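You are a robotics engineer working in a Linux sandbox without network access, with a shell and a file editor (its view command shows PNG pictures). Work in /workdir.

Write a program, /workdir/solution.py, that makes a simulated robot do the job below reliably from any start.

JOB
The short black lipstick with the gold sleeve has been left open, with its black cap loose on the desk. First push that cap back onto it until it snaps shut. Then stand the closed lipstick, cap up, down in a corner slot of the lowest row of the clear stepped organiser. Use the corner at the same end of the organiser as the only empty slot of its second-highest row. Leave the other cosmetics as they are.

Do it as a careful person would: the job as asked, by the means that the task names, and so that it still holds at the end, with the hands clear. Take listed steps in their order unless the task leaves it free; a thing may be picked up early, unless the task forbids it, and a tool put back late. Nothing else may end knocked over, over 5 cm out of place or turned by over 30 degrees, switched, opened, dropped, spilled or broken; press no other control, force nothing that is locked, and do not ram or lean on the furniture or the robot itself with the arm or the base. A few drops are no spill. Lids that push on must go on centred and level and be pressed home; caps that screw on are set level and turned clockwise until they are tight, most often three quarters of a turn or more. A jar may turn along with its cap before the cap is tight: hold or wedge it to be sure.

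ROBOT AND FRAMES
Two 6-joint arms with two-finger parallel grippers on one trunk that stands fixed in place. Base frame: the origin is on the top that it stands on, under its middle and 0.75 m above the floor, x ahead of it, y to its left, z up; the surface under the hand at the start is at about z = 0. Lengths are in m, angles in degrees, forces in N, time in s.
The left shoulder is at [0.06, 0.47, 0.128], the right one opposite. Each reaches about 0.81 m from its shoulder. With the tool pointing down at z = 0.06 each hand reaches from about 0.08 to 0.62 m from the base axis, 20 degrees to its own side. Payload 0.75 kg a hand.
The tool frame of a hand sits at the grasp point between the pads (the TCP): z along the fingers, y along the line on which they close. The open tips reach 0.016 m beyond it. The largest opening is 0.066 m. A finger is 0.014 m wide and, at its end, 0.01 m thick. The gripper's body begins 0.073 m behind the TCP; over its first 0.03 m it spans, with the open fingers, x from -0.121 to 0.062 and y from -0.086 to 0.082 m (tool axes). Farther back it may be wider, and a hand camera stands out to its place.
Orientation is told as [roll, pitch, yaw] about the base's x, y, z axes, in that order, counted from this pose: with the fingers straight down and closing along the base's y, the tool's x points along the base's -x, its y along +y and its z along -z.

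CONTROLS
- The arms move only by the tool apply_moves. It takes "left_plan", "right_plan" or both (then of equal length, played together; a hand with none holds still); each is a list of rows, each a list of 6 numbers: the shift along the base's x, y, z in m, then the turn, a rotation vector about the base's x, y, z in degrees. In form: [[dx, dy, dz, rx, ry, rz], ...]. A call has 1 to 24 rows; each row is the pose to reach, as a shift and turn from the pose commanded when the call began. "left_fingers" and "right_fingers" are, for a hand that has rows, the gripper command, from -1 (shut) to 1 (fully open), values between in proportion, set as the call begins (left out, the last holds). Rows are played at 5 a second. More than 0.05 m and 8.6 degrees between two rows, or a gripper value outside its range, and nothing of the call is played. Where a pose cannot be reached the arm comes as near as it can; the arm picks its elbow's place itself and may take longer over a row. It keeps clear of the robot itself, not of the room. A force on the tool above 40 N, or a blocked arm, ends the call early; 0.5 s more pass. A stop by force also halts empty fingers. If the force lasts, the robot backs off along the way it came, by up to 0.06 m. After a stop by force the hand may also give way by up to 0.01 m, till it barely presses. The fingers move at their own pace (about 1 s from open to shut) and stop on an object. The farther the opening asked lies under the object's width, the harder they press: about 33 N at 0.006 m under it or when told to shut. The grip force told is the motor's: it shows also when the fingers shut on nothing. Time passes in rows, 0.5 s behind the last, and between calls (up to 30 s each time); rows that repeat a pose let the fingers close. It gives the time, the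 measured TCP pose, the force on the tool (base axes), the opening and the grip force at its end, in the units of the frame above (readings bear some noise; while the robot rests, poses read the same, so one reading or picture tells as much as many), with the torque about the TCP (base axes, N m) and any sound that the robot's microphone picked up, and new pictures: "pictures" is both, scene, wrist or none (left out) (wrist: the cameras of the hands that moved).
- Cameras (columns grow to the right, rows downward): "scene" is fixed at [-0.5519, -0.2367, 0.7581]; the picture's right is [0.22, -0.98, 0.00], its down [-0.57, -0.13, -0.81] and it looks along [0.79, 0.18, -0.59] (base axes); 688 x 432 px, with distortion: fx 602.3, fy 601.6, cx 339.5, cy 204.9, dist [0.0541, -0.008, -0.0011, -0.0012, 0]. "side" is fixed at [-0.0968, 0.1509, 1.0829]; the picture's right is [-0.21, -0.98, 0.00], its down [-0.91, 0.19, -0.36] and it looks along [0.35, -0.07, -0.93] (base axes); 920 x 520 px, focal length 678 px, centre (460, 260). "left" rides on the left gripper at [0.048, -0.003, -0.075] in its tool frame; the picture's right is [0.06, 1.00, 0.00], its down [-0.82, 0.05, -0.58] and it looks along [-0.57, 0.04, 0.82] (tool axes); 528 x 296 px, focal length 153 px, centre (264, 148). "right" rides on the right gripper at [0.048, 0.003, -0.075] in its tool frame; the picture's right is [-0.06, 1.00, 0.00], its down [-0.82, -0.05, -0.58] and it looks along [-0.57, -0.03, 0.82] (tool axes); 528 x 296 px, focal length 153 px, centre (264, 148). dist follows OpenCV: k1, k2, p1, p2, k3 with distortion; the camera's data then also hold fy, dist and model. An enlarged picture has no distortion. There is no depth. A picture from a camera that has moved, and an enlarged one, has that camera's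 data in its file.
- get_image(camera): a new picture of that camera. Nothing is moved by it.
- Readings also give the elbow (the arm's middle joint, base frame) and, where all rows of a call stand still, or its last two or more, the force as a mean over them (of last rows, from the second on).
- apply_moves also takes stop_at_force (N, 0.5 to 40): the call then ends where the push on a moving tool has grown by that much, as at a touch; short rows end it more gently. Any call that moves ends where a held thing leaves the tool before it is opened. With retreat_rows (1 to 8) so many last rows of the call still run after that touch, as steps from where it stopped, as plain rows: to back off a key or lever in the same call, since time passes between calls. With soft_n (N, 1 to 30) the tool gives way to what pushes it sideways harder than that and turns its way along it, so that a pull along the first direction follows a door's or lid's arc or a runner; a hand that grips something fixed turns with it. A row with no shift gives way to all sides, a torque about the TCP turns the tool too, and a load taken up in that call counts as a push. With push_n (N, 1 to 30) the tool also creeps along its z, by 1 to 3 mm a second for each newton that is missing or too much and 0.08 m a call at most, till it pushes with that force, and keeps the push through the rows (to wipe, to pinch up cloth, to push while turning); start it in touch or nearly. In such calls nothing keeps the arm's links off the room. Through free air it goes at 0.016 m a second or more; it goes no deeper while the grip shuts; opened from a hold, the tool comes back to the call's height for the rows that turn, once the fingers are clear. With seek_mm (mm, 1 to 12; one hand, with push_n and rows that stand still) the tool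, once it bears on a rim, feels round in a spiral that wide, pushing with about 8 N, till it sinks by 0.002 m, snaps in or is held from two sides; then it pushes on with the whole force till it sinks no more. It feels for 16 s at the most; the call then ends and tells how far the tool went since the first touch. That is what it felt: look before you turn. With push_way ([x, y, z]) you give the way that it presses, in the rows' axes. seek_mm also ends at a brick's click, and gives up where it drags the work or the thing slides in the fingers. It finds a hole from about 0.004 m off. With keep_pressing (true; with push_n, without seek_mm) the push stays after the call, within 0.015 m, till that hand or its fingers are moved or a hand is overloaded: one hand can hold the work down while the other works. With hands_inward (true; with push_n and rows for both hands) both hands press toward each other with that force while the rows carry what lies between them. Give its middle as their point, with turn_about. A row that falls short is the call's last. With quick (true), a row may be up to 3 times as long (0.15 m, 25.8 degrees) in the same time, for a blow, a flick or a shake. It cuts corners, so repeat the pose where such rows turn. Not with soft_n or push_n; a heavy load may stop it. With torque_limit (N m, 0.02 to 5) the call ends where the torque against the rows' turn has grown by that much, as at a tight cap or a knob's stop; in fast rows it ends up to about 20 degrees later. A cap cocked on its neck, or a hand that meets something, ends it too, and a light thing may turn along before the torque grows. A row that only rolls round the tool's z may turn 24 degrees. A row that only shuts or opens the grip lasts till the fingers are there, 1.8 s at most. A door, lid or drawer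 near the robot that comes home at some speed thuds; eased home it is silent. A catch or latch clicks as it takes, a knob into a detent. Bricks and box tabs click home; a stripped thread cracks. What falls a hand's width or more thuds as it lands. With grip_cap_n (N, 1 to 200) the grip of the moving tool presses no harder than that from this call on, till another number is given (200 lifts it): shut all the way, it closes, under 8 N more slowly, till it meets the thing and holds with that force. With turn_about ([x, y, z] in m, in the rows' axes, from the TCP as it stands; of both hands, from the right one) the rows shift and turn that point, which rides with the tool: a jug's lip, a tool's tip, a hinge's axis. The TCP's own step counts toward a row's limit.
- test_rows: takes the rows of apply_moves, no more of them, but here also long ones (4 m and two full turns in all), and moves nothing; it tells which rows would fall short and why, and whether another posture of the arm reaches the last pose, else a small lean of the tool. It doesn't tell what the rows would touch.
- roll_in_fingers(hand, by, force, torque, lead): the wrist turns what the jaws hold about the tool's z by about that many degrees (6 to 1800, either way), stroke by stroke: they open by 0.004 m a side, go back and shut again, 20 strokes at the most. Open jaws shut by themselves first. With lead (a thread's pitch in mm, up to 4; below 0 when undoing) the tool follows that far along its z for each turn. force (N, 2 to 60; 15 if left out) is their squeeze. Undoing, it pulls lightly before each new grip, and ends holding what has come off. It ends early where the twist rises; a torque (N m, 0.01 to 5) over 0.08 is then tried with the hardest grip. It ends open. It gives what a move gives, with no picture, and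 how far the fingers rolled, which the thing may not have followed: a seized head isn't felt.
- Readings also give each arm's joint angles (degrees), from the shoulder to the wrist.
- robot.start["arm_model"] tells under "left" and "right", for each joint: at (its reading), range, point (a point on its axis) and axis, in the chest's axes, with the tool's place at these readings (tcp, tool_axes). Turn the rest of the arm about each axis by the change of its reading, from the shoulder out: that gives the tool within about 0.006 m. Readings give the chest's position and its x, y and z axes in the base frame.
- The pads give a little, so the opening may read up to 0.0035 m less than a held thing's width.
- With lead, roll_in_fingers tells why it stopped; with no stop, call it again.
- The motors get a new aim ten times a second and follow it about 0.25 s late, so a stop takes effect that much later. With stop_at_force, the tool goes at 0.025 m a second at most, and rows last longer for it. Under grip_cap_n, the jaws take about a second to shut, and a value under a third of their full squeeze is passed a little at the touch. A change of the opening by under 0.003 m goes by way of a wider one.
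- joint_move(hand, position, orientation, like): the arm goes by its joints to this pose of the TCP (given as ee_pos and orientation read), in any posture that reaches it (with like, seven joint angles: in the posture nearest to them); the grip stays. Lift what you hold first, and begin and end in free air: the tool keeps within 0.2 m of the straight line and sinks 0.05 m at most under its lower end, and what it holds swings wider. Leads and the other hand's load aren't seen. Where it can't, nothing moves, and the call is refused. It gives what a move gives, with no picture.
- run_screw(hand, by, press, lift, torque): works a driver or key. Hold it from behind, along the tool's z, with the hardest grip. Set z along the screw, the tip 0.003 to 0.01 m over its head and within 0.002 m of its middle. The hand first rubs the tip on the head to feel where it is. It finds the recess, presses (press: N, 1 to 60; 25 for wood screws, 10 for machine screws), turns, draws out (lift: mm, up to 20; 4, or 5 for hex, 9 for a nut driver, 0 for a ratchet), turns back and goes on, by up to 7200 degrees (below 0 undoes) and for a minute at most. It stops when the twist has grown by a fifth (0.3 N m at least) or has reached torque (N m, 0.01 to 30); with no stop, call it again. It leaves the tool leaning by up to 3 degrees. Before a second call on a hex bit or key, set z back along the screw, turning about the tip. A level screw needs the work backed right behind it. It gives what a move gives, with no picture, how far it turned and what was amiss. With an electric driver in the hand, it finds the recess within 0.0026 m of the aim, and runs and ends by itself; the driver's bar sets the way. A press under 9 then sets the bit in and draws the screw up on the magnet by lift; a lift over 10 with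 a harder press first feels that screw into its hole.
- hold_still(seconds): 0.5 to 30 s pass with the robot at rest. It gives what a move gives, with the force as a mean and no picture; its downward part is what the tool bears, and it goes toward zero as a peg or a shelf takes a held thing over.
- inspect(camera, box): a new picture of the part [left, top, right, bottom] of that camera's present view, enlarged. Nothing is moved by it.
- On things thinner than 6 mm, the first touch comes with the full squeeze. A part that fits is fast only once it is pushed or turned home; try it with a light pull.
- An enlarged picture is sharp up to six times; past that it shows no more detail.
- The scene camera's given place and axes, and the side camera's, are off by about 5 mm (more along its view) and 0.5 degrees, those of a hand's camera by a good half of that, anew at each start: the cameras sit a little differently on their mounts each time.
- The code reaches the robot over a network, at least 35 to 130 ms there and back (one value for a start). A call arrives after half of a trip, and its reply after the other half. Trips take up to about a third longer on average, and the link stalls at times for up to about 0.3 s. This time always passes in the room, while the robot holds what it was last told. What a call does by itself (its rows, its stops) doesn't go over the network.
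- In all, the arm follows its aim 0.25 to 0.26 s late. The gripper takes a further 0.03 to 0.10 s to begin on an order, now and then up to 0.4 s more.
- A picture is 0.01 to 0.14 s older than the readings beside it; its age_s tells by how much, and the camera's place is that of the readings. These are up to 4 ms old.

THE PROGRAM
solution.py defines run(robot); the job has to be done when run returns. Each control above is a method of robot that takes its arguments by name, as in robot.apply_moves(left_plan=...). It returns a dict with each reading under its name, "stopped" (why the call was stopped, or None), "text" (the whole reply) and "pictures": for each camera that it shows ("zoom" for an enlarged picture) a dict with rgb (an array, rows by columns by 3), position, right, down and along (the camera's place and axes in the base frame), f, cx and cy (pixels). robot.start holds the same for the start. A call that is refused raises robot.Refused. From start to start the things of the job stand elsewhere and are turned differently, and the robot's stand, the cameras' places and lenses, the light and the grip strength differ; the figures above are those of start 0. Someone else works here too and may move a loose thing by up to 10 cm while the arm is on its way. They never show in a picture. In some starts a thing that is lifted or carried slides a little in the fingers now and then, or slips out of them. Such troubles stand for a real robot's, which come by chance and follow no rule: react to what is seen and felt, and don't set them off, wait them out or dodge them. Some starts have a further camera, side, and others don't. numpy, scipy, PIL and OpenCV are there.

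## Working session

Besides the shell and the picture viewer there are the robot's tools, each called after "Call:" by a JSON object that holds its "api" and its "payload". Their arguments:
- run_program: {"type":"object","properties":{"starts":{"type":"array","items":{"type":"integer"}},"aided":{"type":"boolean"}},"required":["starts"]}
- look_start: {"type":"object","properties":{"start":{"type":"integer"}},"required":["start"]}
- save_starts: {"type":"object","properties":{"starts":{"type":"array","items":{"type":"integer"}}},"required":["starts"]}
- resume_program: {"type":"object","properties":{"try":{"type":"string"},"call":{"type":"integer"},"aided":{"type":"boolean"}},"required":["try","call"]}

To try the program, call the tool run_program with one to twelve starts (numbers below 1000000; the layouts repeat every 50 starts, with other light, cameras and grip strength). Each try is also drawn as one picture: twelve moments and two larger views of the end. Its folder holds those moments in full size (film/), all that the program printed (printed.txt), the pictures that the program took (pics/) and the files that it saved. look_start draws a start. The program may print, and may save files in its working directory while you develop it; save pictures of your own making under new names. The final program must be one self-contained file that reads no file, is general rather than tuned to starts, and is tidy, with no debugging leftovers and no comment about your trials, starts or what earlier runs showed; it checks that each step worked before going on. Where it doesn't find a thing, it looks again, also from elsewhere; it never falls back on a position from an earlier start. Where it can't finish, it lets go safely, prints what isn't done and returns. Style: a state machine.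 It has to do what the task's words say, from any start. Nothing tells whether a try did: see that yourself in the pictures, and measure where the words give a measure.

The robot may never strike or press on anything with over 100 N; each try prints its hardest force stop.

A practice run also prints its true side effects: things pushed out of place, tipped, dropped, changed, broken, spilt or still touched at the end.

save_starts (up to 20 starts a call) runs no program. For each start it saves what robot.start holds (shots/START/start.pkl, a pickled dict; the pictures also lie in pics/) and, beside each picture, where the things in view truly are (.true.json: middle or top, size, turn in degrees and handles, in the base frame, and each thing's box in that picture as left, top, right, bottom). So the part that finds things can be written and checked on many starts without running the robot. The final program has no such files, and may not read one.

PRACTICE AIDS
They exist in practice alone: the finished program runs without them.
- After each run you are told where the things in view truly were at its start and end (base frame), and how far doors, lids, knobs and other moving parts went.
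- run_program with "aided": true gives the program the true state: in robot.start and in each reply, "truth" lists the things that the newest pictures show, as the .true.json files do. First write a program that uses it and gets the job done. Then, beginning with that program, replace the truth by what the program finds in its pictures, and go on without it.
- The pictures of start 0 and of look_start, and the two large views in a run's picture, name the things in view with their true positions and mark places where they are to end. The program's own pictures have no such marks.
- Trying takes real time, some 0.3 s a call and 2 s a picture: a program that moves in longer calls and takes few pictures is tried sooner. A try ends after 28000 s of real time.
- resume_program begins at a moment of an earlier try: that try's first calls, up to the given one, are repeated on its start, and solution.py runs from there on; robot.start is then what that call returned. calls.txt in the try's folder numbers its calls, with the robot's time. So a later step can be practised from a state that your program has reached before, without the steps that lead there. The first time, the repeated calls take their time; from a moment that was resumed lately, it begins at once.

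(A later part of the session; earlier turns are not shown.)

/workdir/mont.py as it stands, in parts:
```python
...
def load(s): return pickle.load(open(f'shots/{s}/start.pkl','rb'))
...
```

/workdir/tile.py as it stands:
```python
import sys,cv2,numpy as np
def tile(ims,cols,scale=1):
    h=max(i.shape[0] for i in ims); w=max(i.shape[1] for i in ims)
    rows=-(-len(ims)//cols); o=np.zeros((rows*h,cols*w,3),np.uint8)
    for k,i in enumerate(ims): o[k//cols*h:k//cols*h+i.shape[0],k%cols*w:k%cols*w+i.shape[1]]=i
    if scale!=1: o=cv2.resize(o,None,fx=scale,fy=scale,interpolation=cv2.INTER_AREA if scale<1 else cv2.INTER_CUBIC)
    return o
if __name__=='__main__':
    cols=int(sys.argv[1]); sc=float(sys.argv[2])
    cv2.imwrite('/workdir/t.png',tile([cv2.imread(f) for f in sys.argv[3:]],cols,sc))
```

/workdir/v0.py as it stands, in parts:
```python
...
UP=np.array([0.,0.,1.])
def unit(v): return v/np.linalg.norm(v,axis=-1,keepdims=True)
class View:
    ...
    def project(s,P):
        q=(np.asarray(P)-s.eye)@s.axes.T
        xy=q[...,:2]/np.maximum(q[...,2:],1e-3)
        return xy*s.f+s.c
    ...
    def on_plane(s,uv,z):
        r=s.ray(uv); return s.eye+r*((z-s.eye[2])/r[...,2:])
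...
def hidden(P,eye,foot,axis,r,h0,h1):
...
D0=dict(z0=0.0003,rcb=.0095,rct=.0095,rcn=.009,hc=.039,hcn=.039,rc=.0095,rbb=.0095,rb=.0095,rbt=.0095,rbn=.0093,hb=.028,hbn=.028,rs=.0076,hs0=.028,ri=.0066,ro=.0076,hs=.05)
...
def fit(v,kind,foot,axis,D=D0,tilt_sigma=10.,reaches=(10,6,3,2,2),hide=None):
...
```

View /workdir/t.png

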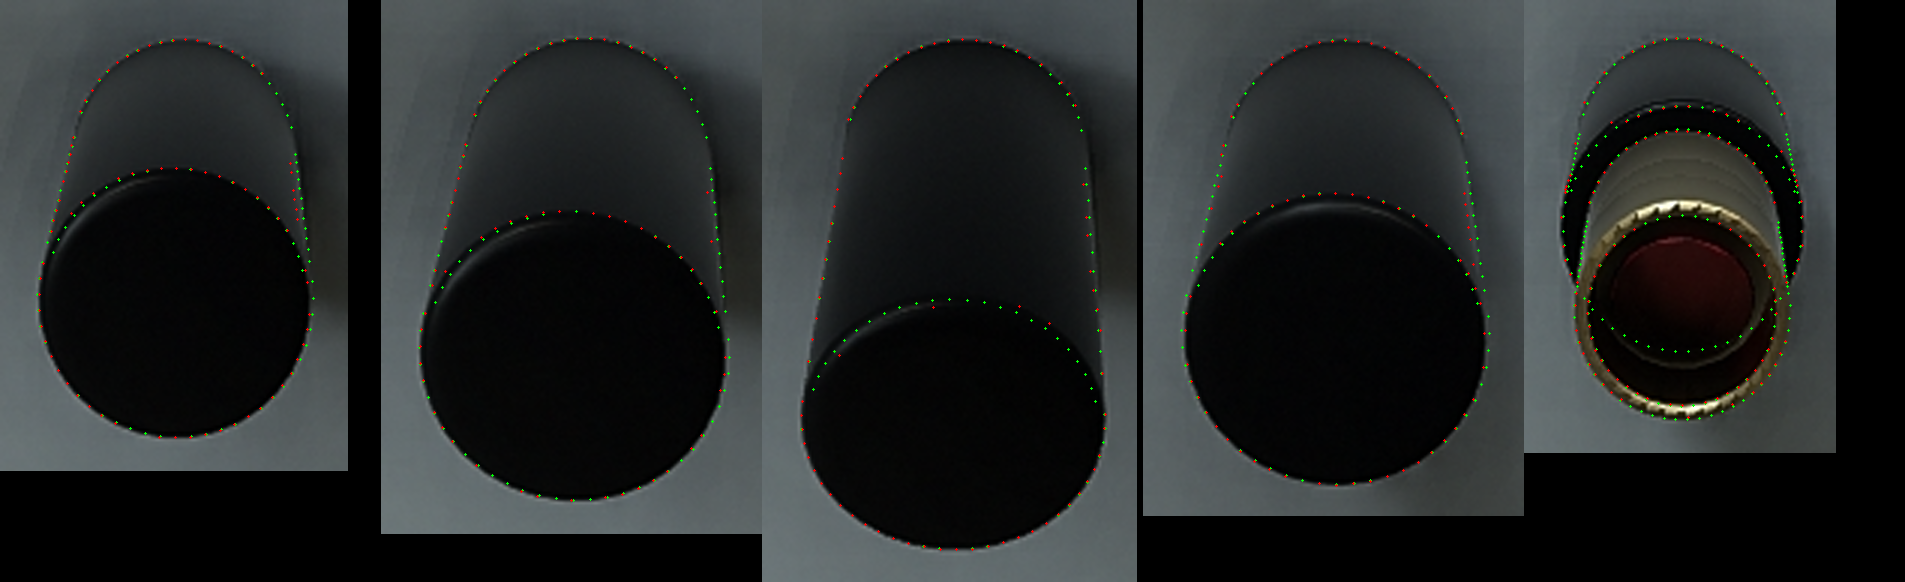

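```bash
cd /workdir; cat > a5.py <<'E'
from v0 import *
from devlib import rmat
from tile import tile
import pickle
np.set_printoptions(precision=2,suppress=True,linewidth=200)
L=pickle.load(open('runs/005_start4/log.pkl','rb'))
items=[];last=None
for n,k,o in L:
    if 'right_ee_pos' in o: last=o
    if n=='inspect': items.append((last,o['pictures']['zoom']))
ims=[]
for o,z in items[11:15]:
    v=View(z)
    m=(cv2.GaussianBlur(v.grey,(0,0),.7)<85).astype(np.uint8); m[220:]=0
    cs,_=cv2.findContours(m,cv2.RETR_EXTERNAL,cv2.CHAIN_APPROX_NONE)
    print(o['right_gripper_width'],[cv2.approxPolyDP(c,1.5,True)[:,0].tolist() for c in cs if cv2.contourArea(c)>2000])
for o,z in (items[11],items[13]):
    ims.append(cv2.resize((255*(z['rgb'][...,::-1]/255.)**.5).astype(np.uint8),None,fx=1.7,fy=1.7))
ims.append(cv2.resize((255*(items[2][1]['rgb'][...,::-1]/255.)**.5).astype(np.uint8),None,fx=1.7,fy=1.7))
o=items[13][0]
ims.append(cv2.resize((255*(o['pictures']['right']['rgb'][...,::-1]/255.)**.5).astype(np.uint8),None,fx=1.7,fy=1.7))
cv2.imwrite('t.png',tile(ims,2))
E
python3 a5.py
```

```text
0.0658 [[[116, 93], [0, 130], [0, 219], [18, 219], [21, 217], [22, 219], [99, 218], [127, 132]], [[417, 76], [410, 118], [450, 218], [527, 219], [527, 100], [425, 76]]]
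0.0431 [[[168, 91], [160, 91], [0, 152], [0, 219], [153, 219], [175, 132]], [[363, 79], [360, 122], [391, 219], [527, 219], [527, 123], [379, 81]]]
0.0331 [[[190, 90], [180, 91], [0, 163], [0, 219], [177, 219], [196, 132]], [[340, 81], [338, 122], [365, 219], [527, 219], [527, 135], [347, 80]]]
0.0201 [[[219, 88], [210, 89], [0, 182], [0, 219], [208, 219], [224, 130]], [[310, 83], [310, 125], [332, 219], [527, 219], [527, 155], [318, 82]]]
```

View /workdir/t.png

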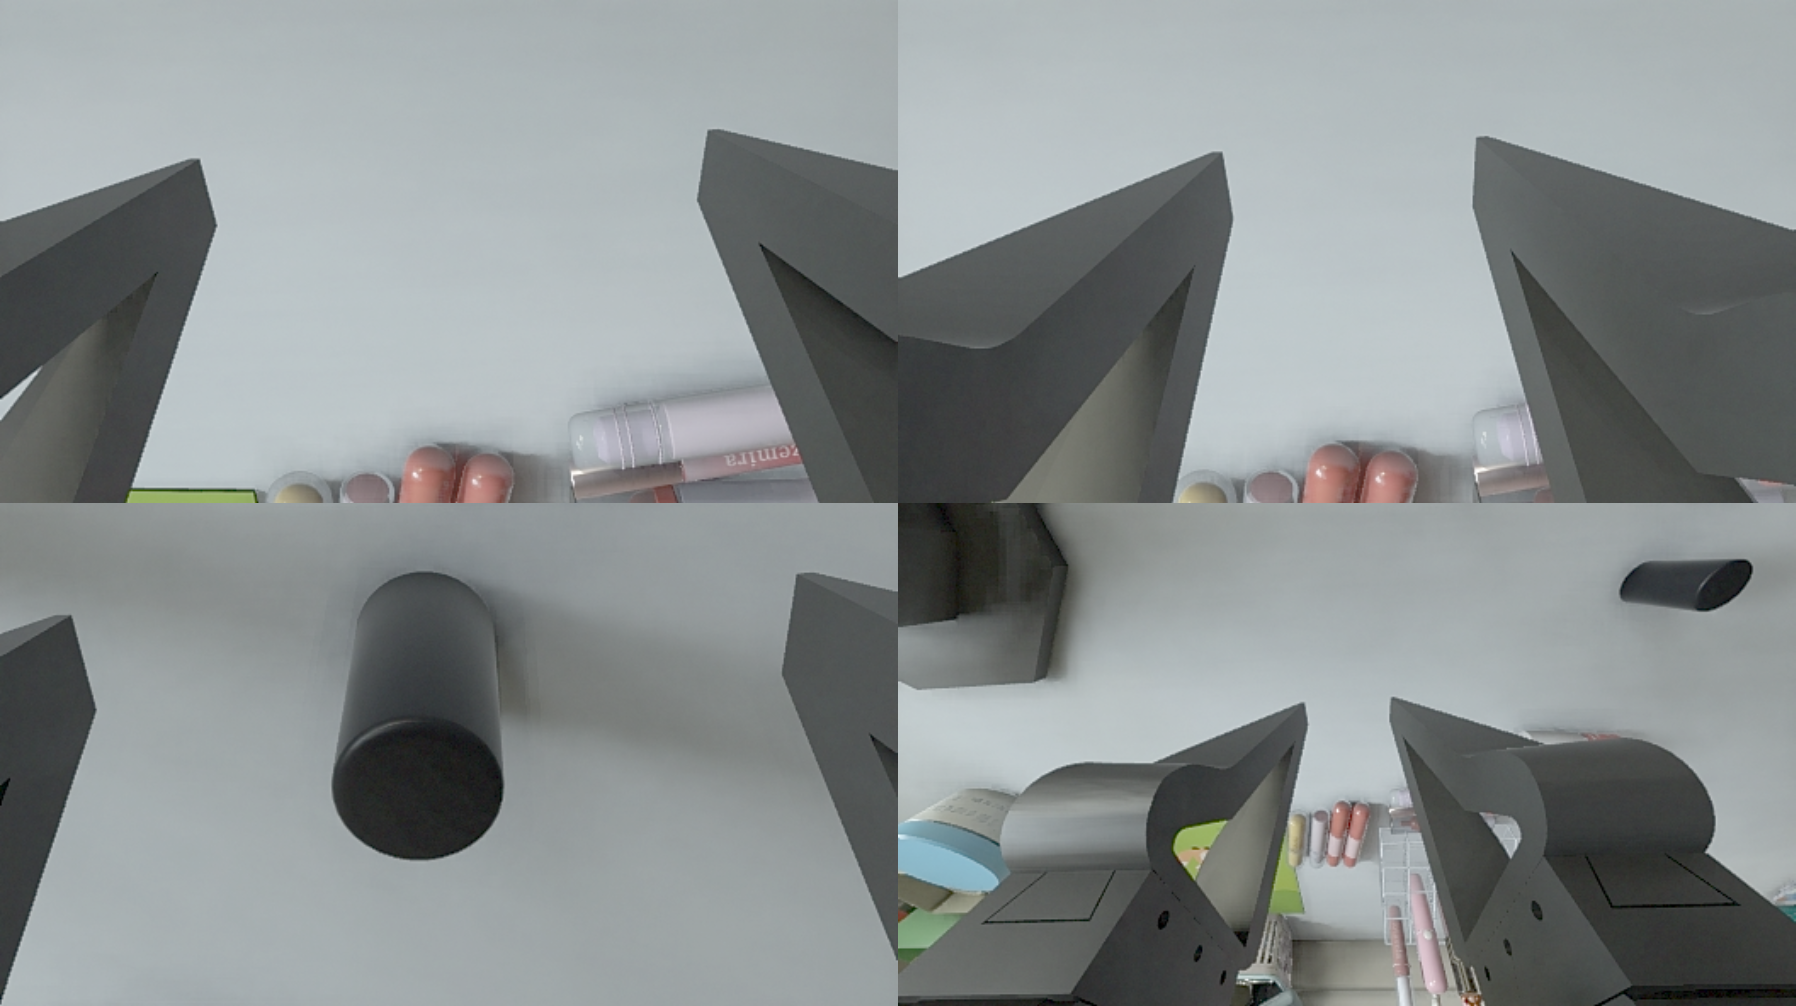

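```bash
cd /workdir; cat > arm0.py <<'E'
import pickle
R0=np.diag([-1.,1.,-1.])
def rmat(o): return Rot.from_euler('xyz',o,degrees=True).as_matrix()@R0
def turn(Ra,Rb): return Rot.from_matrix(Rb@Ra.T).as_rotvec()
def align(a,b):
    c=np.cross(a,b); s=np.linalg.norm(c)
    return Rot.from_rotvec(c/max(s,1e-12)*np.arctan2(s,a@b)).as_matrix()
class Rec:
    def __init__(s,r): s._r=r; s.start=r.start; s.Refused=r.Refused; s.log=[('start',{},r.start)]
    def __getattr__(s,n):
        def f(**k):
            o=getattr(s._r,n)(**k); s.log.append((n,k,o)); return o
        return f
    def note(s,**k): s.log.append(('note',k,{}))
    def dump(s): pickle.dump(s.log,open('log.pkl','wb'))
class Arm:
    def __init__(s,robot,side):
        s.robot=robot; s.side=side; s.model=robot.start['arm_model'][side]
        s.read(robot.start); s.cp,s.cR=s.p.copy(),s.R.copy()
        s.band=np.radians([.16,.9,.4,.27,.35,.3]); s.mid=np.zeros(6)
        v=View(robot.start['pictures'][side]); s.cam_p=(v.eye-s.p)@s.R; s.cam_R=v.axes@s.R; s.wide=v
    def read(s,o):
        s.o=o; s.p=np.array(o[s.side+'_ee_pos']); s.R=rmat(o[s.side+'_orientation']); s.q=np.array(o[s.side+'_joint angles'])
        s.force=np.array(o[s.side+'_wrist_force']); s.width=o[s.side+'_gripper_width']
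    def jac(s):
        m=s.model; Rm=np.eye(3); t=np.zeros(3); ax=[];pt=[]
        for a,p,q0,q in zip(np.array(m['axis']),np.array(m['point']),m['at'],s.q):
            if not a.any(): continue
            ax.append(Rm@a); pt.append(Rm@p+t)
            r=Rot.from_rotvec(unit(a)*np.radians(q-q0)).as_matrix()
            t=t+Rm@(p-r@p); Rm=Rm@r
        tcp=Rm@np.array(m['tcp'])+t
        return np.array([np.r_[np.cross(a,tcp-p),a] for a,p in zip(ax,pt)]).T
    def command(s,p,R,step=.025,hold=0,n=1,width=None,**k):
        d=np.r_[p-s.cp,np.degrees(turn(s.cR,R))]
        n=int(max(n,np.ceil(np.linalg.norm(d[:3])/step),np.ceil(np.linalg.norm(d[3:])/8)))
        rows=[(d*(i+1)/n).tolist() for i in range(n)]+[d.tolist()]*hold
        if width is not None: k[s.side+'_fingers']=float(np.clip(width/.033-1,-1,1))
        o=s.robot.apply_moves(**{s.side+'_plan':rows},**k); s.read(o); s.cp,s.cR=np.array(p),R
        if o['stopped']: s.cp,s.cR=s.p.copy(),s.R.copy(); print('stopped',o['stopped'])
        return o
    def nudge(s,dq,gain=1.,**k):
        J=s.jac(); p0,R0_=s.p,s.R
        lead=s.mid+dq+np.sign(dq)*s.band*gain
        x=J@lead
        o=s.command(s.p+x[:3],Rot.from_rotvec(x[3:]).as_matrix()@s.R,**k)
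        moved=np.linalg.solve(J,np.r_[s.p-p0,turn(R0_,s.R)])
        s.robot.note(kind='nudge',dq=dq,lead=lead,moved=moved,mid=s.mid.copy())
        return moved,lead
    def settle(s,p,R,tol=.0007,tries=4):
        for i in range(tries):
            e=np.r_[p-s.p,turn(s.R,R)]
            if np.linalg.norm(e[:3])<tol and np.linalg.norm(e[3:])<np.radians(.6): break
            dq=np.linalg.solve(s.jac(),e); dq[np.abs(dq)<np.radians([.06,.06,.06,.3,.3,.5])]=0
            moved,lead=s.nudge(dq,hold=1)
            s.mid+=np.where(dq!=0,.6*(dq-moved),0)
        print('settle',i,((p-s.p)*1000).round(1),np.degrees(turn(s.R,R)).round(1))
    def zoom(s,P,w=62,h=35):
        s.wide.eye=s.p+s.R@s.cam_p; s.wide.axes=s.cam_R@s.R.T
        u,v=s.wide.project(P); u=np.clip(u,w,528-w); v=np.clip(v,h,296-h)
        return View(s.robot.inspect(camera=s.side,box=[int(u-w),int(v-h),int(u+w),int(v+h)])['pictures']['zoom'])
    def tool_of(s,v):
        R=v.axes.T@s.cam_R; return v.eye-R@s.cam_p,R
def seed(v,kind,guess,D):
    g=v.rgb.max(2); bg=np.percentile(g,70)
    h=D['hc'] if kind=='cap' else D['hs']
    m=(g<.3*bg).astype(np.uint8)
    if kind=='lip': m=((v.rgb[...,0]>1.6*v.rgb[...,1]+8)).astype(np.uint8); m=cv2.dilate(m,np.ones((5,5),np.uint8))
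    n,lab,st,ce=cv2.connectedComponentsWithStats(m); p=v.project(guess+h*UP)
    i=1+np.argmin([np.linalg.norm(ce[i]-p)+1000*(st[i,4]<300) for i in range(1,n)])
    dt=cv2.distanceTransform((lab==i).astype(np.uint8),cv2.DIST_L2,5); y,x=np.unravel_index(dt.argmax(),dt.shape)
    if kind=='lip': h-=.003
    return v.on_plane(np.array([x,y]),guess[2]+h)-h*UP
def tru(o,name): return next((t for t in o.get('truth',[]) if t['name']==name),None)
D=dict(D0,hc=.041,hcn=.041)
E
cat > e3.py <<'E'
def run(robot):
    np.set_printoptions(precision=2,suppress=True,linewidth=200)
    r=Rec(robot); a=Arm(r,'right'); rng=np.random.default_rng(0)
    try:
        cap=np.array([.129,-.049,0]); R=rmat([0,0,10])
        a.command(np.array([.2,-.25,.22]),R); a.command(cap+[0,0,.08],R,width=.045,hold=1)
        v=a.zoom(cap+[0,0,.025]); f,ax,i=fit(v,'cap',seed(v,'cap',cap,D),UP,D,reaches=(14,10,8,6,3,2,2)); print('cap',f*1000,np.degrees(ax[:2]))
        R=align(UP,ax)@R
        a.settle(f+.075*ax,R)
        v=a.zoom(f+.025*ax); f,ax,i=fit(v,'cap',f,ax,D); print('cap',f*1000,np.degrees(ax[:2]))
        a.command(f+.041*ax,R,step=.01); a.settle(f+.039*ax,R)
        v=a.zoom(f+.022*ax,78,44)
        a.nudge(np.zeros(6),width=0.,hold=6); print('w',a.width,a.o['right_grip_force'])
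        v=a.zoom(f+.022*ax,78,44); p,Rt=a.tool_of(v); hf,ha=(f-p)@Rt,ax@Rt
        a.command(a.cp+[0,0,.06],a.cR,step=.012,hold=1)
        v=a.zoom(a.p+a.R@(hf+.022*ha),78,44); p,Rt=a.tool_of(v)
        f,ax,i=fit(v,'cap',p+Rt@hf,Rt@ha,D); print('held before',hf*1000,np.degrees(ha[:2])); hf,ha=(f-p)@Rt,ax@Rt; print('held',hf*1000,np.degrees(ha[:2]))
        lip=np.array(tru(a.o,'black lipstick')['centre'])*[1,1,0]
        a.command(lip+[0.02,0,.115],R,hold=1)
        lip=np.array(tru(r.get_image(camera='right'),'black lipstick')['centre'])*[1,1,0]
        v=a.zoom(lip+[0,0,.03],78,44); lf,la,i=fit(v,'lip',seed(v,'lip',lip,D),UP,D,reaches=(14,10,8,6,3,2,2)); print('lip',lf*1000,np.degrees(la[:2]))
        R=align(R@ha,la)@R
        goal=lambda gap: lf+(.05+gap)*la-R@hf
        a.command(goal(.016),R); a.settle(goal(.012),R)
        def look():
            nonlocal lf,la
            v=a.zoom(lf+.052*la,78,44); p,Rt=a.tool_of(v); cf,ca=p+Rt@hf,Rt@ha
            lf,la,i=fit(v,'lip',lf,la,D,tilt_sigma=.3,reaches=(8,4,2,2),hide=lambda P:hidden(P,v.eye,cf,ca,.0099,-.0004,.041))
            r.note(kind='look',lf=lf,la=la,cf=cf,ca=ca)
            return cf-(lf+.05*la),ca-la
        for k in range(36):
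            j=(0,2)[k%2]
            dq=np.zeros(6); e,t=look()
            J=a.jac(); sol=np.linalg.solve(J[:3,:3],-e+[0,0,.012])
            dq[j]=np.radians(rng.choice([.1,.15,.2,.3]))*np.sign(sol[j]+rng.normal()*.003)
            moved,lead=a.nudge(dq,hold=1); a.mid+=np.where(dq!=0,.3*(dq-moved),0)
            print('off',e*1000,'tilt',np.degrees(t[:2]),'lip',lf*1000,'|',j,np.degrees(dq[j]).round(2),np.degrees(lead[j]).round(2),np.degrees(moved))
    finally:
        r.dump()
E
cat v0.py arm0.py e3.py > solution.py
```

```text
(no output)
```

Call:
{"api": "run_program", "payload": {"starts": [9], "aided": true}}

```text
start 9: the program ran to its end; ended at 74 s after 96 calls; force stops 0; side effects: lipstick black/cap is still touched; picture: runs/006_start9/film.png
truly, at the start (base frame, m): black lipstick middle [0.141, -0.153, 0.014], turned 133.0 degrees; front row sixth slot top [0.35, -0.18, 0.003], turned -89.0 degrees; plastic sticker wallet middle [0.353, 0.474, 0.014], turned -72.0 degrees; canister lid middle [0.494, 0.618, 0.108], turned -30.0 degrees; purple exercise book middle [0.33, 0.442, 0.01], turned -85.0 degrees; colourful sticker magazine middle [0.351, 0.415, 0.006], turned -87.0 degrees; lower puzzle magazine middle [0.343, 0.419, 0.002], turned -87.0 degrees; white charger cord middle [0.498, 0.566, 0.039]; white charger plug middle [0.573, 0.494, 0.087], turned -131.0 degrees; lamp head middle [0.55, 0.62, 0.153], turned to -0.1 degrees (shut -15.0, open 50.0); yellow lamb figure middle [0.526, 0.424, 0.026], turned -55.0 degrees; mint pen cap middle [0.566, 0.321, 0.13], turned -59.0 degrees; red and white canister middle [0.494, 0.618, 0.056], turned -30.0 degrees; clear green box lid middle [0.592, 0.434, 0.073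], turned to -0.0 degrees (shut 0.0, open 115.0); clear jar lid middle [0.584, 0.497, 0.055], turned -90.0 degrees; sweet tub lid middle [0.451, -0.58, 0.109], turned -128.0 degrees
truly, at the end (base frame, m): black lipstick middle [0.141, -0.153, 0.014], turned 133.0 degrees; front row sixth slot top [0.35, -0.18, 0.003], turned -89.0 degrees; black lipstick cap middle [0.139, -0.154, 0.085], turned -88.0 degrees; black lipstick sleeve middle [0.141, -0.153, 0.039], turned to -0.0 degrees (shut 0.0, open 300.0); black lipstick bullet middle [0.141, -0.153, 0.038], slid to -0.0 (shut 0.0, open 0.014); red and white lipstick cap middle [0.233, -0.067, 0.01], turned 174.0 degrees; frosted pink lip gloss middle [0.279, -0.142, 0.009], turned -171.0 degrees; frosted pink lip gloss wand middle [0.282, -0.159, 0.009], turned -171.0 degrees; red and white lipstick middle [0.237, -0.031, 0.01], turned 174.0 degrees; rose lip gloss middle [0.293, -0.125, 0.007], turned -169.0 degrees; lilac lip gloss middle [0.266, -0.055, 0.008], turned -6.0 degrees; rose lip gloss wand middle [0.298, -0.148, 0.007], turned -169.0 degrees; plastic sticker wallet middle [0.353, 0.474, 0.014], turned -72.0 degrees; canister lid middle [0.494, 0.618, 0.108], turned -30.0 degrees; grey lip gloss middle [0.32, -0.162, 0.008], turned 1.0 degrees; coral lip gloss middle [0.301, -0.068, 0.007], turned 4.0 degrees
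truly, parts that move: lamp head turns from -15 (shut) to 50 (open) degrees: -0.1 at the start, -0.1 to -0.1 on the way, -0.1 at the end; clear green box lid turns from 0 (shut) to 115 (open) degrees: -0 at the start, -0 to -0 on the way, -0 at the end; black lipstick sleeve turns from 0 (shut) to 300 (open) degrees: -0 at the start, -0 to -0 on the way, -0 at the end; black lipstick bullet slides from 0 (shut) to 14 (open) mm: -0 at the start, -0 to -0 on the way, -0 at the end
1.83 -0.7  12.17] tilt [-1.04  0.37] lip [ 137.42 -145.32    3.2 ] | 0 0.15 -0.18 [ 0.22 -0.05  0.06 -0.   -0.01  0.02]
off [ 0.55 -0.5  11.9 ] tilt [-1.02  0.36] lip [ 137.31 -145.26    3.44] | 2 -0.2 -0.63 [ 0.04  0.03 -0.07 -0.24  0.06  0.04]
off [ 1.11 -0.5  12.62] tilt [-1.25  0.4 ] lip [ 137.35 -145.54    3.1 ] | 0 0.3 -0.05 [ 0.24 -0.05 -0.05  0.04  0.    0.01]
off [-0.22  0.12 12.79] tilt [-1.2   0.31] lip [ 137.06 -145.48    3.24] | 2 0.3 0.63 [ 0.03  0.03  0.19 -0.13  0.05  0.09]
off [-0.13 -1.33 11.68] tilt [-1.26  0.56] lip [ 137.41 -145.46    3.37] | 0 -0.3 -0.95 [-0.2   0.02  0.04 -0.   -0.06  0.  ]
off [ 1.09 -1.76 11.55] tilt [-1.29  0.62] lip [ 137.2  -145.66    3.6 ] | 2 -0.2 -0.64 [ 0.09 -0.02 -0.06 -0.21  0.01  0.27]
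off [ 1.37 -1.33 12.12] tilt [-1.46  0.6 ] lip [ 137.44 -145.44    3.18] | 0 0.2 -0.16 [ 0.23 -0.05 -0.04  0.04 -0.   -0.09]
off [-0.02 -0.7  12.35] tilt [-1.44  0.49] lip [ 137.29 -145.25    3.38] | 2 -0.2 -0.68 [ 0.07  0.04 -0.39 -0.22  0.06  0.15]
off [ 0.5   1.39 14.21] tilt [-1.64  0.17] lip [ 137.32 -145.48    3.23] | 0 0.15 -0.22 [ 0.13 -0.04 -0.01  0.04 -0.04  0.01]
off [-0.03  1.81 14.31] tilt [-1.6   0.12] lip [ 137.38 -145.29    3.21] | 2 0.15 0.53 [ 0.02  0.03  0.07 -0.09  0.09  0.06]
off [ 0.22  0.92 13.71] tilt [-1.67  0.24] lip [ 136.87 -145.27    3.36] | 0 -0.2 -0.88 [-0.22 -0.01  0.05  0.   -0.05 -0.12]
off [ 1.26  0.58 13.68] tilt [-1.69  0.29] lip [ 137.19 -145.16    3.41] | 2 0.15 0.55 [ 0.01 -0.09  0.22 -0.15 -0.07  0.08]
off [ 1.55 -0.25 13.16] tilt [-1.79  0.46] lip [ 136.89 -145.42    3.46] | 0 0.2 -0.16 [ 0.32  0.1  -0.1  -0.04  0.09  0.03]
off [-0.04 -0.05 13.3 ] tilt [-1.77  0.47] lip [ 137.17 -145.37    3.22] | 2 0.2 0.58 [-0.03 -0.02  0.13 -0.04 -0.02 -0.01]
off [ 0.13 -0.87 12.9 ] tilt [-1.9  0.6] lip [ 137.42 -145.62    3.31] | 0 0.15 -0.24 [ 0.21 -0.04  0.03  0.    0.01  0.01]
off [-0.76 -0.73 12.82] tilt [-1.84  0.58] lip [ 137.11 -145.33    3.28] | 2 0.3 0.71 [ 0.06 -0.    0.42 -0.18 -0.05  0.15]
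off [-0.9  -3.03 10.37] tilt [-1.87  0.98] lip [ 137.15 -145.38    3.82] | 0 0.1 -0.31 [ 0.18  0.01 -0.01 -0.04  0.1   0.19]
off [-1.81 -3.05 10.38] tilt [-1.86  1.05] lip [ 136.84 -145.51    3.7 ] | 2 -0.1 -0.53 [-0.03 -0.   -0.17  0.09 -0.02 -0.08]
off [-1.75 -2.19 11.05] tilt [-1.86  0.94] lip [ 136.87 -145.64    3.93] | 0 -0.15 -0.9 [-0.19 -0.01 -0.03  0.    0.04  0.  ]
off [-0.87 -2.18 11.55] tilt [-1.86  0.87] lip [ 137.14 -145.49    3.65] | 2 -0.1 -0.51 [-0.04 -0.05 -0.15  0.09  0.02  0.02]
```

```bash
cd /workdir; head -26 runs/006_start9/printed.txt; python3 - <<'E'
import pickle
from tile import tile
import cv2
L=pickle.load(open('runs/006_start9/log.pkl','rb'))
Z=[o['pictures']['zoom']['rgb'][...,::-1] for n,k,o in L if n=='inspect']
cv2.imwrite('t.png',tile([z[:,100:430] for z in Z[2:8]],3,2))
E
```

```text
cap [125.68 -43.36   2.68] [-0.58 -1.31]
settle 3 [ 0.5 -0.9 -0.5] [-0.2 -0.  -0. ]
cap [125.42 -43.09   2.94] [-0.67 -1.27]
settle 2 [-0.3  0.3 -0.4] [ 0.1  0.2 -0.1]
w 0.0188 32.8
held before [ 0.23  0.98 39.35] [-0.1  -0.14]
held [-0.03  0.45 40.93] [-0.4 -0.2]
lip [ 138.22 -145.41    2.06] [-0.19 -1.2 ]
settle 3 [-0.9  0.2 -0.1] [0.  0.2 0.3]
off [ 1.99 -0.16 11.07] tilt [-0.09 -0.04] lip [ 137.49 -145.35    3.16] | 0 0.3 -0.13 [ 0.24  0.03 -0.08  0.    0.05 -0.06]
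off [ 0.79  0.25 11.05] tilt [-0.  -0.1] lip [ 137.49 -145.55    3.3 ] | 2 0.2 0.57 [ 0.06  0.05  0.09 -0.19  0.01  0.15]
off [ 0.96 -0.75 10.33] tilt [-0.04  0.09] lip [ 137.44 -145.5     3.14] | 0 0.1 -0.31 [-0.04 -0.02  0.07  0.1  -0.01 -0.18]
off [ 0.72 -0.95 10.23] tilt [-0.03  0.14] lip [ 137.49 -145.52    3.14] | 2 -0.1 -0.5 [ 0.01  0.01 -0.07 -0.15  0.12  0.07]
off [ 1.22 -1.04 10.5 ] tilt [-0.15  0.17] lip [ 137.49 -145.38    3.19] | 0 0.2 -0.17 [ 0.21 -0.04 -0.02  0.    0.06  0.01]
off [ 0.35 -0.73 10.67] tilt [-0.12  0.17] lip [ 137.4  -145.43    3.4 ] | 2 -0.2 -0.61 [ 0.1  -0.04 -0.03 -0.21 -0.    0.19]
off [ 0.51 -0.41 11.18] tilt [-0.26  0.15] lip [ 137.31 -145.3     3.41] | 0 -0.2 -0.9 [-0.23 -0.01 -0.06  0.    0.06 -0.03]
off [ 1.73 -0.5  11.5 ] tilt [-0.31  0.16] lip [ 137.3  -145.59    3.3 ] | 2 -0.3 -0.76 [-0.06 -0.02 -0.3  -0.11  0.06 -0.01]
off [ 2.71  0.8  12.94] tilt [-0.5  0. ] lip [ 137.34 -145.36    3.46] | 0 0.15 -0.22 [ 0.14  0.   -0.06 -0.1   0.02 -0.02]
off [ 2.36  1.13 13.04] tilt [-0.54 -0.04] lip [ 137.41 -145.3     3.59] | 2 0.3 0.64 [-0.02 -0.01  0.26 -0.09 -0.07  0.02]
off [ 2.46 -0.45 12.06] tilt [-0.59  0.26] lip [ 137.34 -145.22    3.29] | 0 0.3 -0.07 [ 0.28  0.01 -0.01 -0.04  0.09 -0.  ]
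off [ 1.08 -0.17 12.05] tilt [-0.6   0.24] lip [ 137.42 -145.51    3.31] | 2 -0.1 -0.55 [ 0.09 -0.03 -0.02 -0.21 -0.02  0.17]
off [ 1.39  0.1  12.37] tilt [-0.78  0.2 ] lip [ 137.44 -145.47    3.17] | 0 0.1 -0.26 [ 0.06  0.03 -0.06  0.    0.02 -0.14]
off [ 1.09  0.41 12.51] tilt [-0.78  0.16] lip [ 137.13 -145.55    3.34] | 2 0.15 0.48 [-0.02 -0.05  0.09 -0.1  -0.07  0.02]
off [ 1.62  0.04 12.36] tilt [-0.91  0.22] lip [ 137.42 -145.35    3.31] | 0 0.1 -0.25 [ 0.03  0.03 -0.01 -0.04  0.08  0.05]
off [ 1.42 -0.1  12.5 ] tilt [-0.91  0.27] lip [ 137.41 -145.35    3.17] | 2 0.1 0.45 [ 0.05 -0.01  0.03 -0.14  0.03  0.01]
off [ 1.83 -0.7  12.17] tilt [-1.04  0.37] lip [ 137.42 -145.32    3.2 ] | 0 0.15 -0.18 [ 0.22 -0.05  0.06 -0.   -0.01  0.02]
```

View /workdir/t.png

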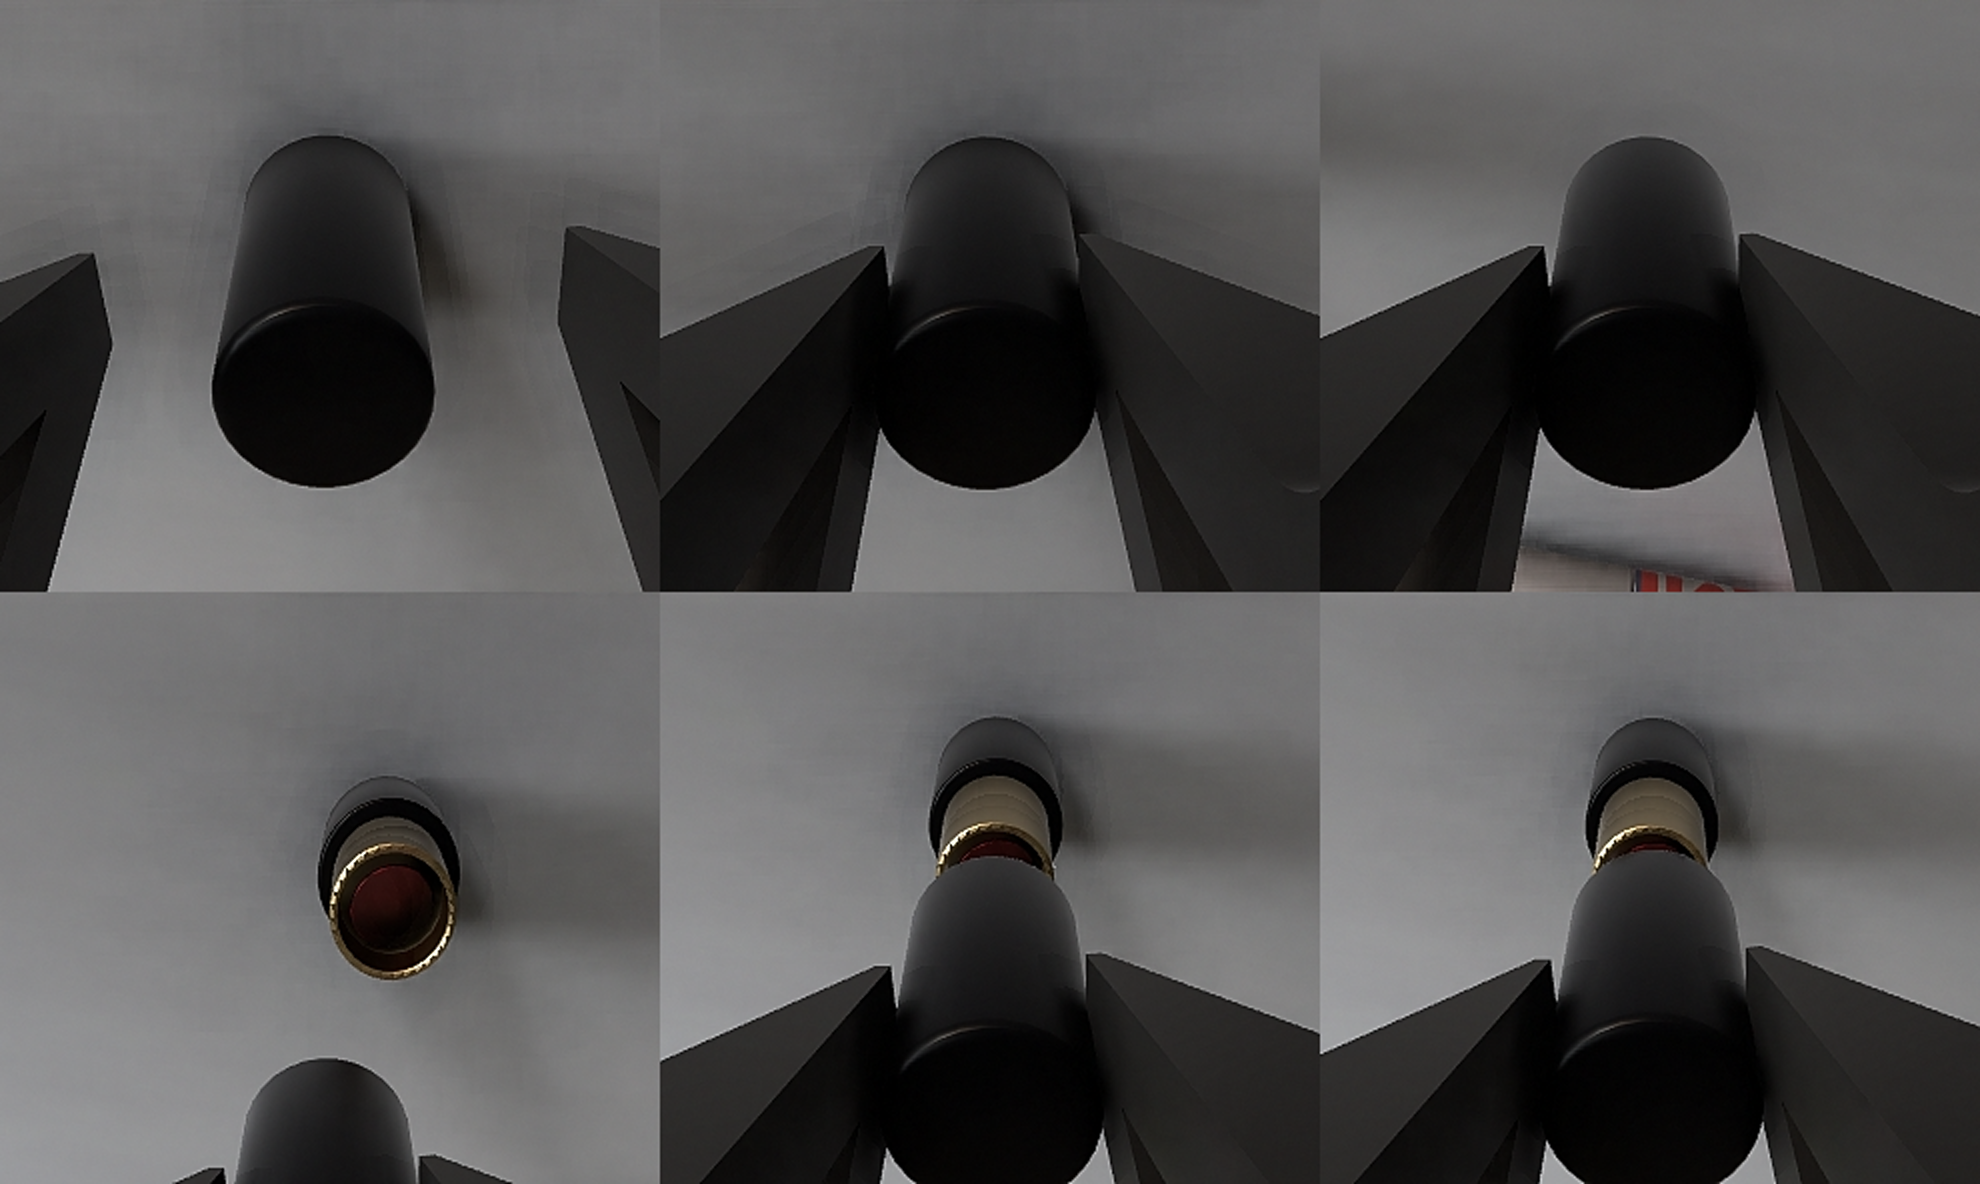

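```bash
cd /workdir; python3 - <<'E'
s=open('arm0.py').read()
a=s.index('    def nudge'); b=s.index('    def zoom')
s=s[:a]+'''    def nudge(s,dq,learn=.7,**k):
        J=s.jac(); p0,R0_=s.p,s.R
        way=np.sign(dq); lead=s.mid+dq+way*s.band
        x=J@lead
        o=s.command(s.p+x[:3],Rot.from_rotvec(x[3:]).as_matrix()@s.R,**k)
        moved=np.linalg.solve(J,np.r_[s.p-p0,turn(R0_,s.R)])
        s.robot.note(kind='nudge',dq=dq,lead=lead,moved=moved,mid=s.mid.copy())
        s.mid+=learn*(dq-moved)
        return moved,lead
    def settle(s,p,R,tol=.0007,tries=4):
        for i in range(tries):
            e=np.r_[p-s.p,turn(s.R,R)]
            if np.linalg.norm(e[:3])<tol and np.linalg.norm(e[3:])<np.radians(.6): break
            dq=np.linalg.solve(s.jac(),e); dq[np.abs(dq)<np.radians([.06,.06,.06,.3,.3,.5])]=0
            moved,lead=s.nudge(dq,hold=1)
        print('settle',i,((p-s.p)*1000).round(1),np.degrees(turn(s.R,R)).round(1))
'''+s[b:]
open('arm0.py','w').write(s)
s=open('e3.py').read()
a=s.index('        for k in range(36)')
s=s[:a]+'''        rad=unit(np.r_[lf[:2]-[.06,-.47],0]); tan=np.cross(UP,rad)
        for want in ((0,0),(.6,0),(-.6,0),(0,.6),(0,-.6),(1.1,0),(-1.1,0),(0,1.1),(0,-1.1),(1.7,0),(0,1.7),(0,0)):
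            a.settle(goal(.007),R,tol=.001,tries=3)
            w=(want[0]*rad+want[1]*tan)/1000
            for it in range(8):
                e,t=look(); J=a.jac(); arm=a.R@hf
                Jp=(J[:3]+np.cross(J[3:].T,arm).T)[:,:3]
                sol=np.linalg.solve(Jp,w-e); miss=e+Jp[:,1]*(-e[2]/Jp[2,1])-w
                if np.hypot(*miss[:2])<.0003 or it==7: break
                dq=np.zeros(6); dq[[0,2]]=sol[[0,2]]*.9; dq[np.abs(dq)<np.radians(.025)]=0
                a.nudge(dq,hold=1)
            print('want',want,'its',it,'pred',np.array([(miss+w)@rad,(miss+w)@tan])*1000,'gap',round(e[2]*1000,1),'tilt',np.degrees(t[:2]))
            dq=np.zeros(6); dq[1]=(-.006-e[2])/Jp[2,1]; lf0=lf
            moved,lead=a.nudge(dq,learn=0,n=8,hold=1)
            cf=a.p+a.R@hf-(lf0+.05*la)
            print('   down',np.array([cf@rad,cf@tan,cf[2]])*1000,np.degrees(moved),a.force,[k for k in a.o if 'sound' in k])
            e,t=look(); print('   lip moved',(lf-lf0)*1000,'e',e*1000)
            if want==(0,0) and r.log[-1][0] and len(r.log)>150: break
            dq[1]=.012/Jp[2,1]; a.nudge(dq,learn=0,n=4,hold=1)
            e,t=look(); print('   up: lip moved',(lf-lf0)*1000,'e',e*1000)
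        a.command(a.cp-.016*UP,a.cR,n=8,hold=1); e,t=look(); print(e*1000,a.o['text'])
        for n in (5,10,15,20):
            o=r.apply_moves(right_plan=[[0]*6]*10,push_n=n); a.read(o); print(n,(a.p+a.R@hf-lf)*1000,a.force,o['right_orientation'],[(k,v) for k,v in o.items() if not k.startswith(('left','right','chest','truth','pic','text'))]); a.zoom(lf+.04*la,78,44)
        a.cp,a.cR=a.p,a.R
        a.command(a.p+.06*UP,a.R,step=.01,hold=1); a.zoom(a.p-.03*UP,78,44)
        c=View(robot.start['pictures']['scene']); u,v=c.project(a.p-.03*UP); r.inspect(camera='scene',box=[int(u-57),int(v-36),int(u+57),int(v+36)])
    finally:
        r.dump()
'''
open('e4.py','w').write(s)
E
cat v0.py arm0.py e4.py > solution.py
```

```text
(no output)
```

Call:
{"api": "run_program", "payload": {"starts": [9], "aided": true}}

```text
start 9: the program ran to its end; ended at 182 s after 202 calls; force stops 0; side effects: lipstick black/cap is still touched; picture: runs/007_start9/film.png
truly, at the start (base frame, m): black lipstick middle [0.141, -0.153, 0.014], turned 133.0 degrees; front row sixth slot top [0.35, -0.18, 0.003], turned -89.0 degrees; plastic sticker wallet middle [0.353, 0.474, 0.014], turned -72.0 degrees; canister lid middle [0.494, 0.618, 0.108], turned -30.0 degrees; purple exercise book middle [0.33, 0.442, 0.01], turned -85.0 degrees; colourful sticker magazine middle [0.351, 0.415, 0.006], turned -87.0 degrees; lower puzzle magazine middle [0.343, 0.419, 0.002], turned -87.0 degrees; white charger cord middle [0.498, 0.566, 0.039]; white charger plug middle [0.573, 0.494, 0.087], turned -131.0 degrees; lamp head middle [0.55, 0.62, 0.153], turned to -0.1 degrees (shut -15.0, open 50.0); yellow lamb figure middle [0.526, 0.424, 0.026], turned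 -55.0 degrees; mint pen cap middle [0.566, 0.321, 0.13], turned -59.0 degrees; red and white canister middle [0.494, 0.618, 0.056], turned -30.0 degrees; clear green box lid middle [0.592, 0.434, 0.073], turned to -0.0 degrees (shut 0.0, open 115.0); clear jar lid middle [0.584, 0.497, 0.055], turned -90.0 degrees; sweet tub lid middle [0.451, -0.58, 0.109], turned -128.0 degrees
truly, at the end (base frame, m): black lipstick middle [0.137, -0.16, 0.05], turned 130.0 degrees; front row sixth slot top [0.35, -0.18, 0.003], turned -89.0 degrees; black lipstick cap middle [0.139, -0.158, 0.084], turned -83.0 degrees; black lipstick bullet middle [0.138, -0.159, 0.074], slid to 0.0001 (shut 0.0, open 0.014); red and white lipstick cap middle [0.233, -0.067, 0.01], turned 174.0 degrees; frosted pink lip gloss middle [0.279, -0.142, 0.009], turned -171.0 degrees; frosted pink lip gloss wand middle [0.282, -0.159, 0.009], turned -171.0 degrees; rose lip gloss middle [0.293, -0.125, 0.007], turned -169.0 degrees; red and white lipstick middle [0.237, -0.031, 0.01], turned 174.0 degrees; lilac lip gloss middle [0.266, -0.055, 0.008], turned -6.0 degrees; rose lip gloss wand middle [0.298, -0.148, 0.007], turned -169.0 degrees; plastic sticker wallet middle [0.353, 0.474, 0.014], turned -72.0 degrees; canister lid middle [0.494, 0.618, 0.108], turned -30.0 degrees; grey lip gloss middle [0.32, -0.162, 0.008], turned 1.0 degrees; coral lip gloss middle [0.301, -0.068, 0.007], turned 4.0 degrees; grey lip gloss wand middle [0.32, -0.128, 0.008], turned 1.0 degrees
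truly, parts that move: lamp head turns from -15 (shut) to 50 (open) degrees: -0.1 at the start, -0.1 to -0.1 on the way, -0.1 at the end; clear green box lid turns from 0 (shut) to 115 (open) degrees: -0 at the start, -0 to -0 on the way, -0 at the end; black lipstick sleeve turns from 0 (shut) to 300 (open) degrees: -0 at the start, -0 to 1.3 on the way, 1.2 at the end; black lipstick bullet slides from 0 (shut) to 14 (open) mm: -0 at the start, -0 to 0.1 on the way, 0.1 at the end
11] [ 0.  -9.   7.3] []
   lip moved [-0.82 -0.24  1.93] e [ 0.3   0.6  -4.57]
   up: lip moved [ 0.06 -0.11 -0.57] e [0.34 2.9  9.44]
settle 2 [ 0.6 -1.2 -0.8] [-0.1  0.1 -0.3]
want (0, -1.1) its 2 pred [-0.06 -0.94] gap 8.0 tilt [ 0.11 -0.41]
   down [-0.16 -1.53 -2.57] [-0.12  1.73  0.09  0.1  -0.25 -0.25] [-0.3 -4.9  8.7] []
   lip moved [-0.04 -0.05  0.62] e [ 1.65 -0.53 -3.32]
   up: lip moved [ 0.33 -0.27 -0.2 ] e [1.48 1.97 9.13]
settle 2 [-0.4  0.5 -0.6] [-0.2  0.1  0.2]
want (1.7, 0) its 7 pred [ 1.65 -0.07] gap 10.4 tilt [-0.1  -0.93]
   down [ 0.65 -0.14 -2.84] [-0.04  2.32 -0.03  0.01  0.   -0.21] [-3.3 -8.9  9.3] []
   lip moved [-1.   -0.72  2.74] e [ 0.96  1.1  -5.66]
   up: lip moved [-0.13 -0.25 -0.65] e [0.74 3.45 9.  ]
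settle 2 [-0.7  0.3 -0.2] [ 0.1 -0.  -0.3]
want (0, 1.7) its 5 pred [0.14 1.86] gap 7.2 tilt [ 0.2  -0.33]
   down [ 0.66  1.37 -2.81] [-0.08  2.05 -0.34 -0.05  0.13 -0.05] [-1.9 -8.5  6.5] []
   lip moved [-0.84  0.01  2.96] e [-0.58  0.73 -6.01]
   up: lip moved [ 0.39 -0.02 -0.31] e [-0.95  3.28  7.25]
settle 1 [-0.5  0.2 -0.4] [ 0.3 -0.1 -0.3]
want (0, 0) its 5 pred [-0.17  0.04] gap 7.1 tilt [ 0.26 -0.18]
   down [-0.52  0.47 -3.06] [ 0.01  1.8   0.01  0.06 -0.15 -0.11] [-2.7 -6.2  7.6] []
   lip moved [-0.41 -0.34 -1.1 ] e [ 0.31  0.   -2.07]
[  6.09   3.18 -17.37] time: 168.1
left_ee_pos: [0.396, 0.4705, 0.2044]
left_orientation: [0.2, 0.5, 0.0]
left_wrist_force: [0.1, 0.6, -0.4]
left_moment: [0.02, -0.01, 0.02]
left_gripper_width: 0.066
left_grip_force: 0.0
left_joint angles: [0.0, -3.9, 0.0, 99.1, -0.2, 85.3, 0.0]
left_elbow: [0.0979, 0.4724, 0.4318]
right_ee_pos: [0.1389, -0.1439, 0.0833]
right_orientation: [0.9, -0.7, 10.2]
right_wrist_force: [3.1, 1.5, 20.7]
right_moment: [-0.46, 0.01, -0.04]
right_gripper_width: 0.0187
right_grip_force: 33.2
right_joint angles: [76.6, 1.6, 0.0, 116.9, -0.2, 60.4, 66.4]
right_elbow: [0.076, -0.4048, 0.4251]
right joints allow a turn about the tool's z of: [100.0, -240.0]
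chest position: [-0.0001, 0.0, 0.1281]
chest axes: [[1.0, 0.0, 0.0001], [0.0, 1.0, -0.0001], [-0.0001, 0.0001, 1.0]]
5 [ 4.67 -0.11 31.05] [ 1.6 -2.1  8.4] [0.2, -0.4, 10.2] [('stopped', None), ('time', 171.1)]
10 [ 4.24  0.2  18.95] [ 1.5  3.6 13. ] [0.1, -0.2, 10.2] [('stopped', None), ('time', 174.0)]
15 [ 4.82  1.97 17.75] [ 2.3  3.7 24.8] [0.6, -0.4, 10.2] [('stopped', None), ('time', 176.8), ('heard', 'snap')]
20 [ 4.65  2.89 17.26] [ 1.6  2.4 25.4] [0.9, -0.5, 10.2] [('stopped', None), ('time', 179.6)]
```

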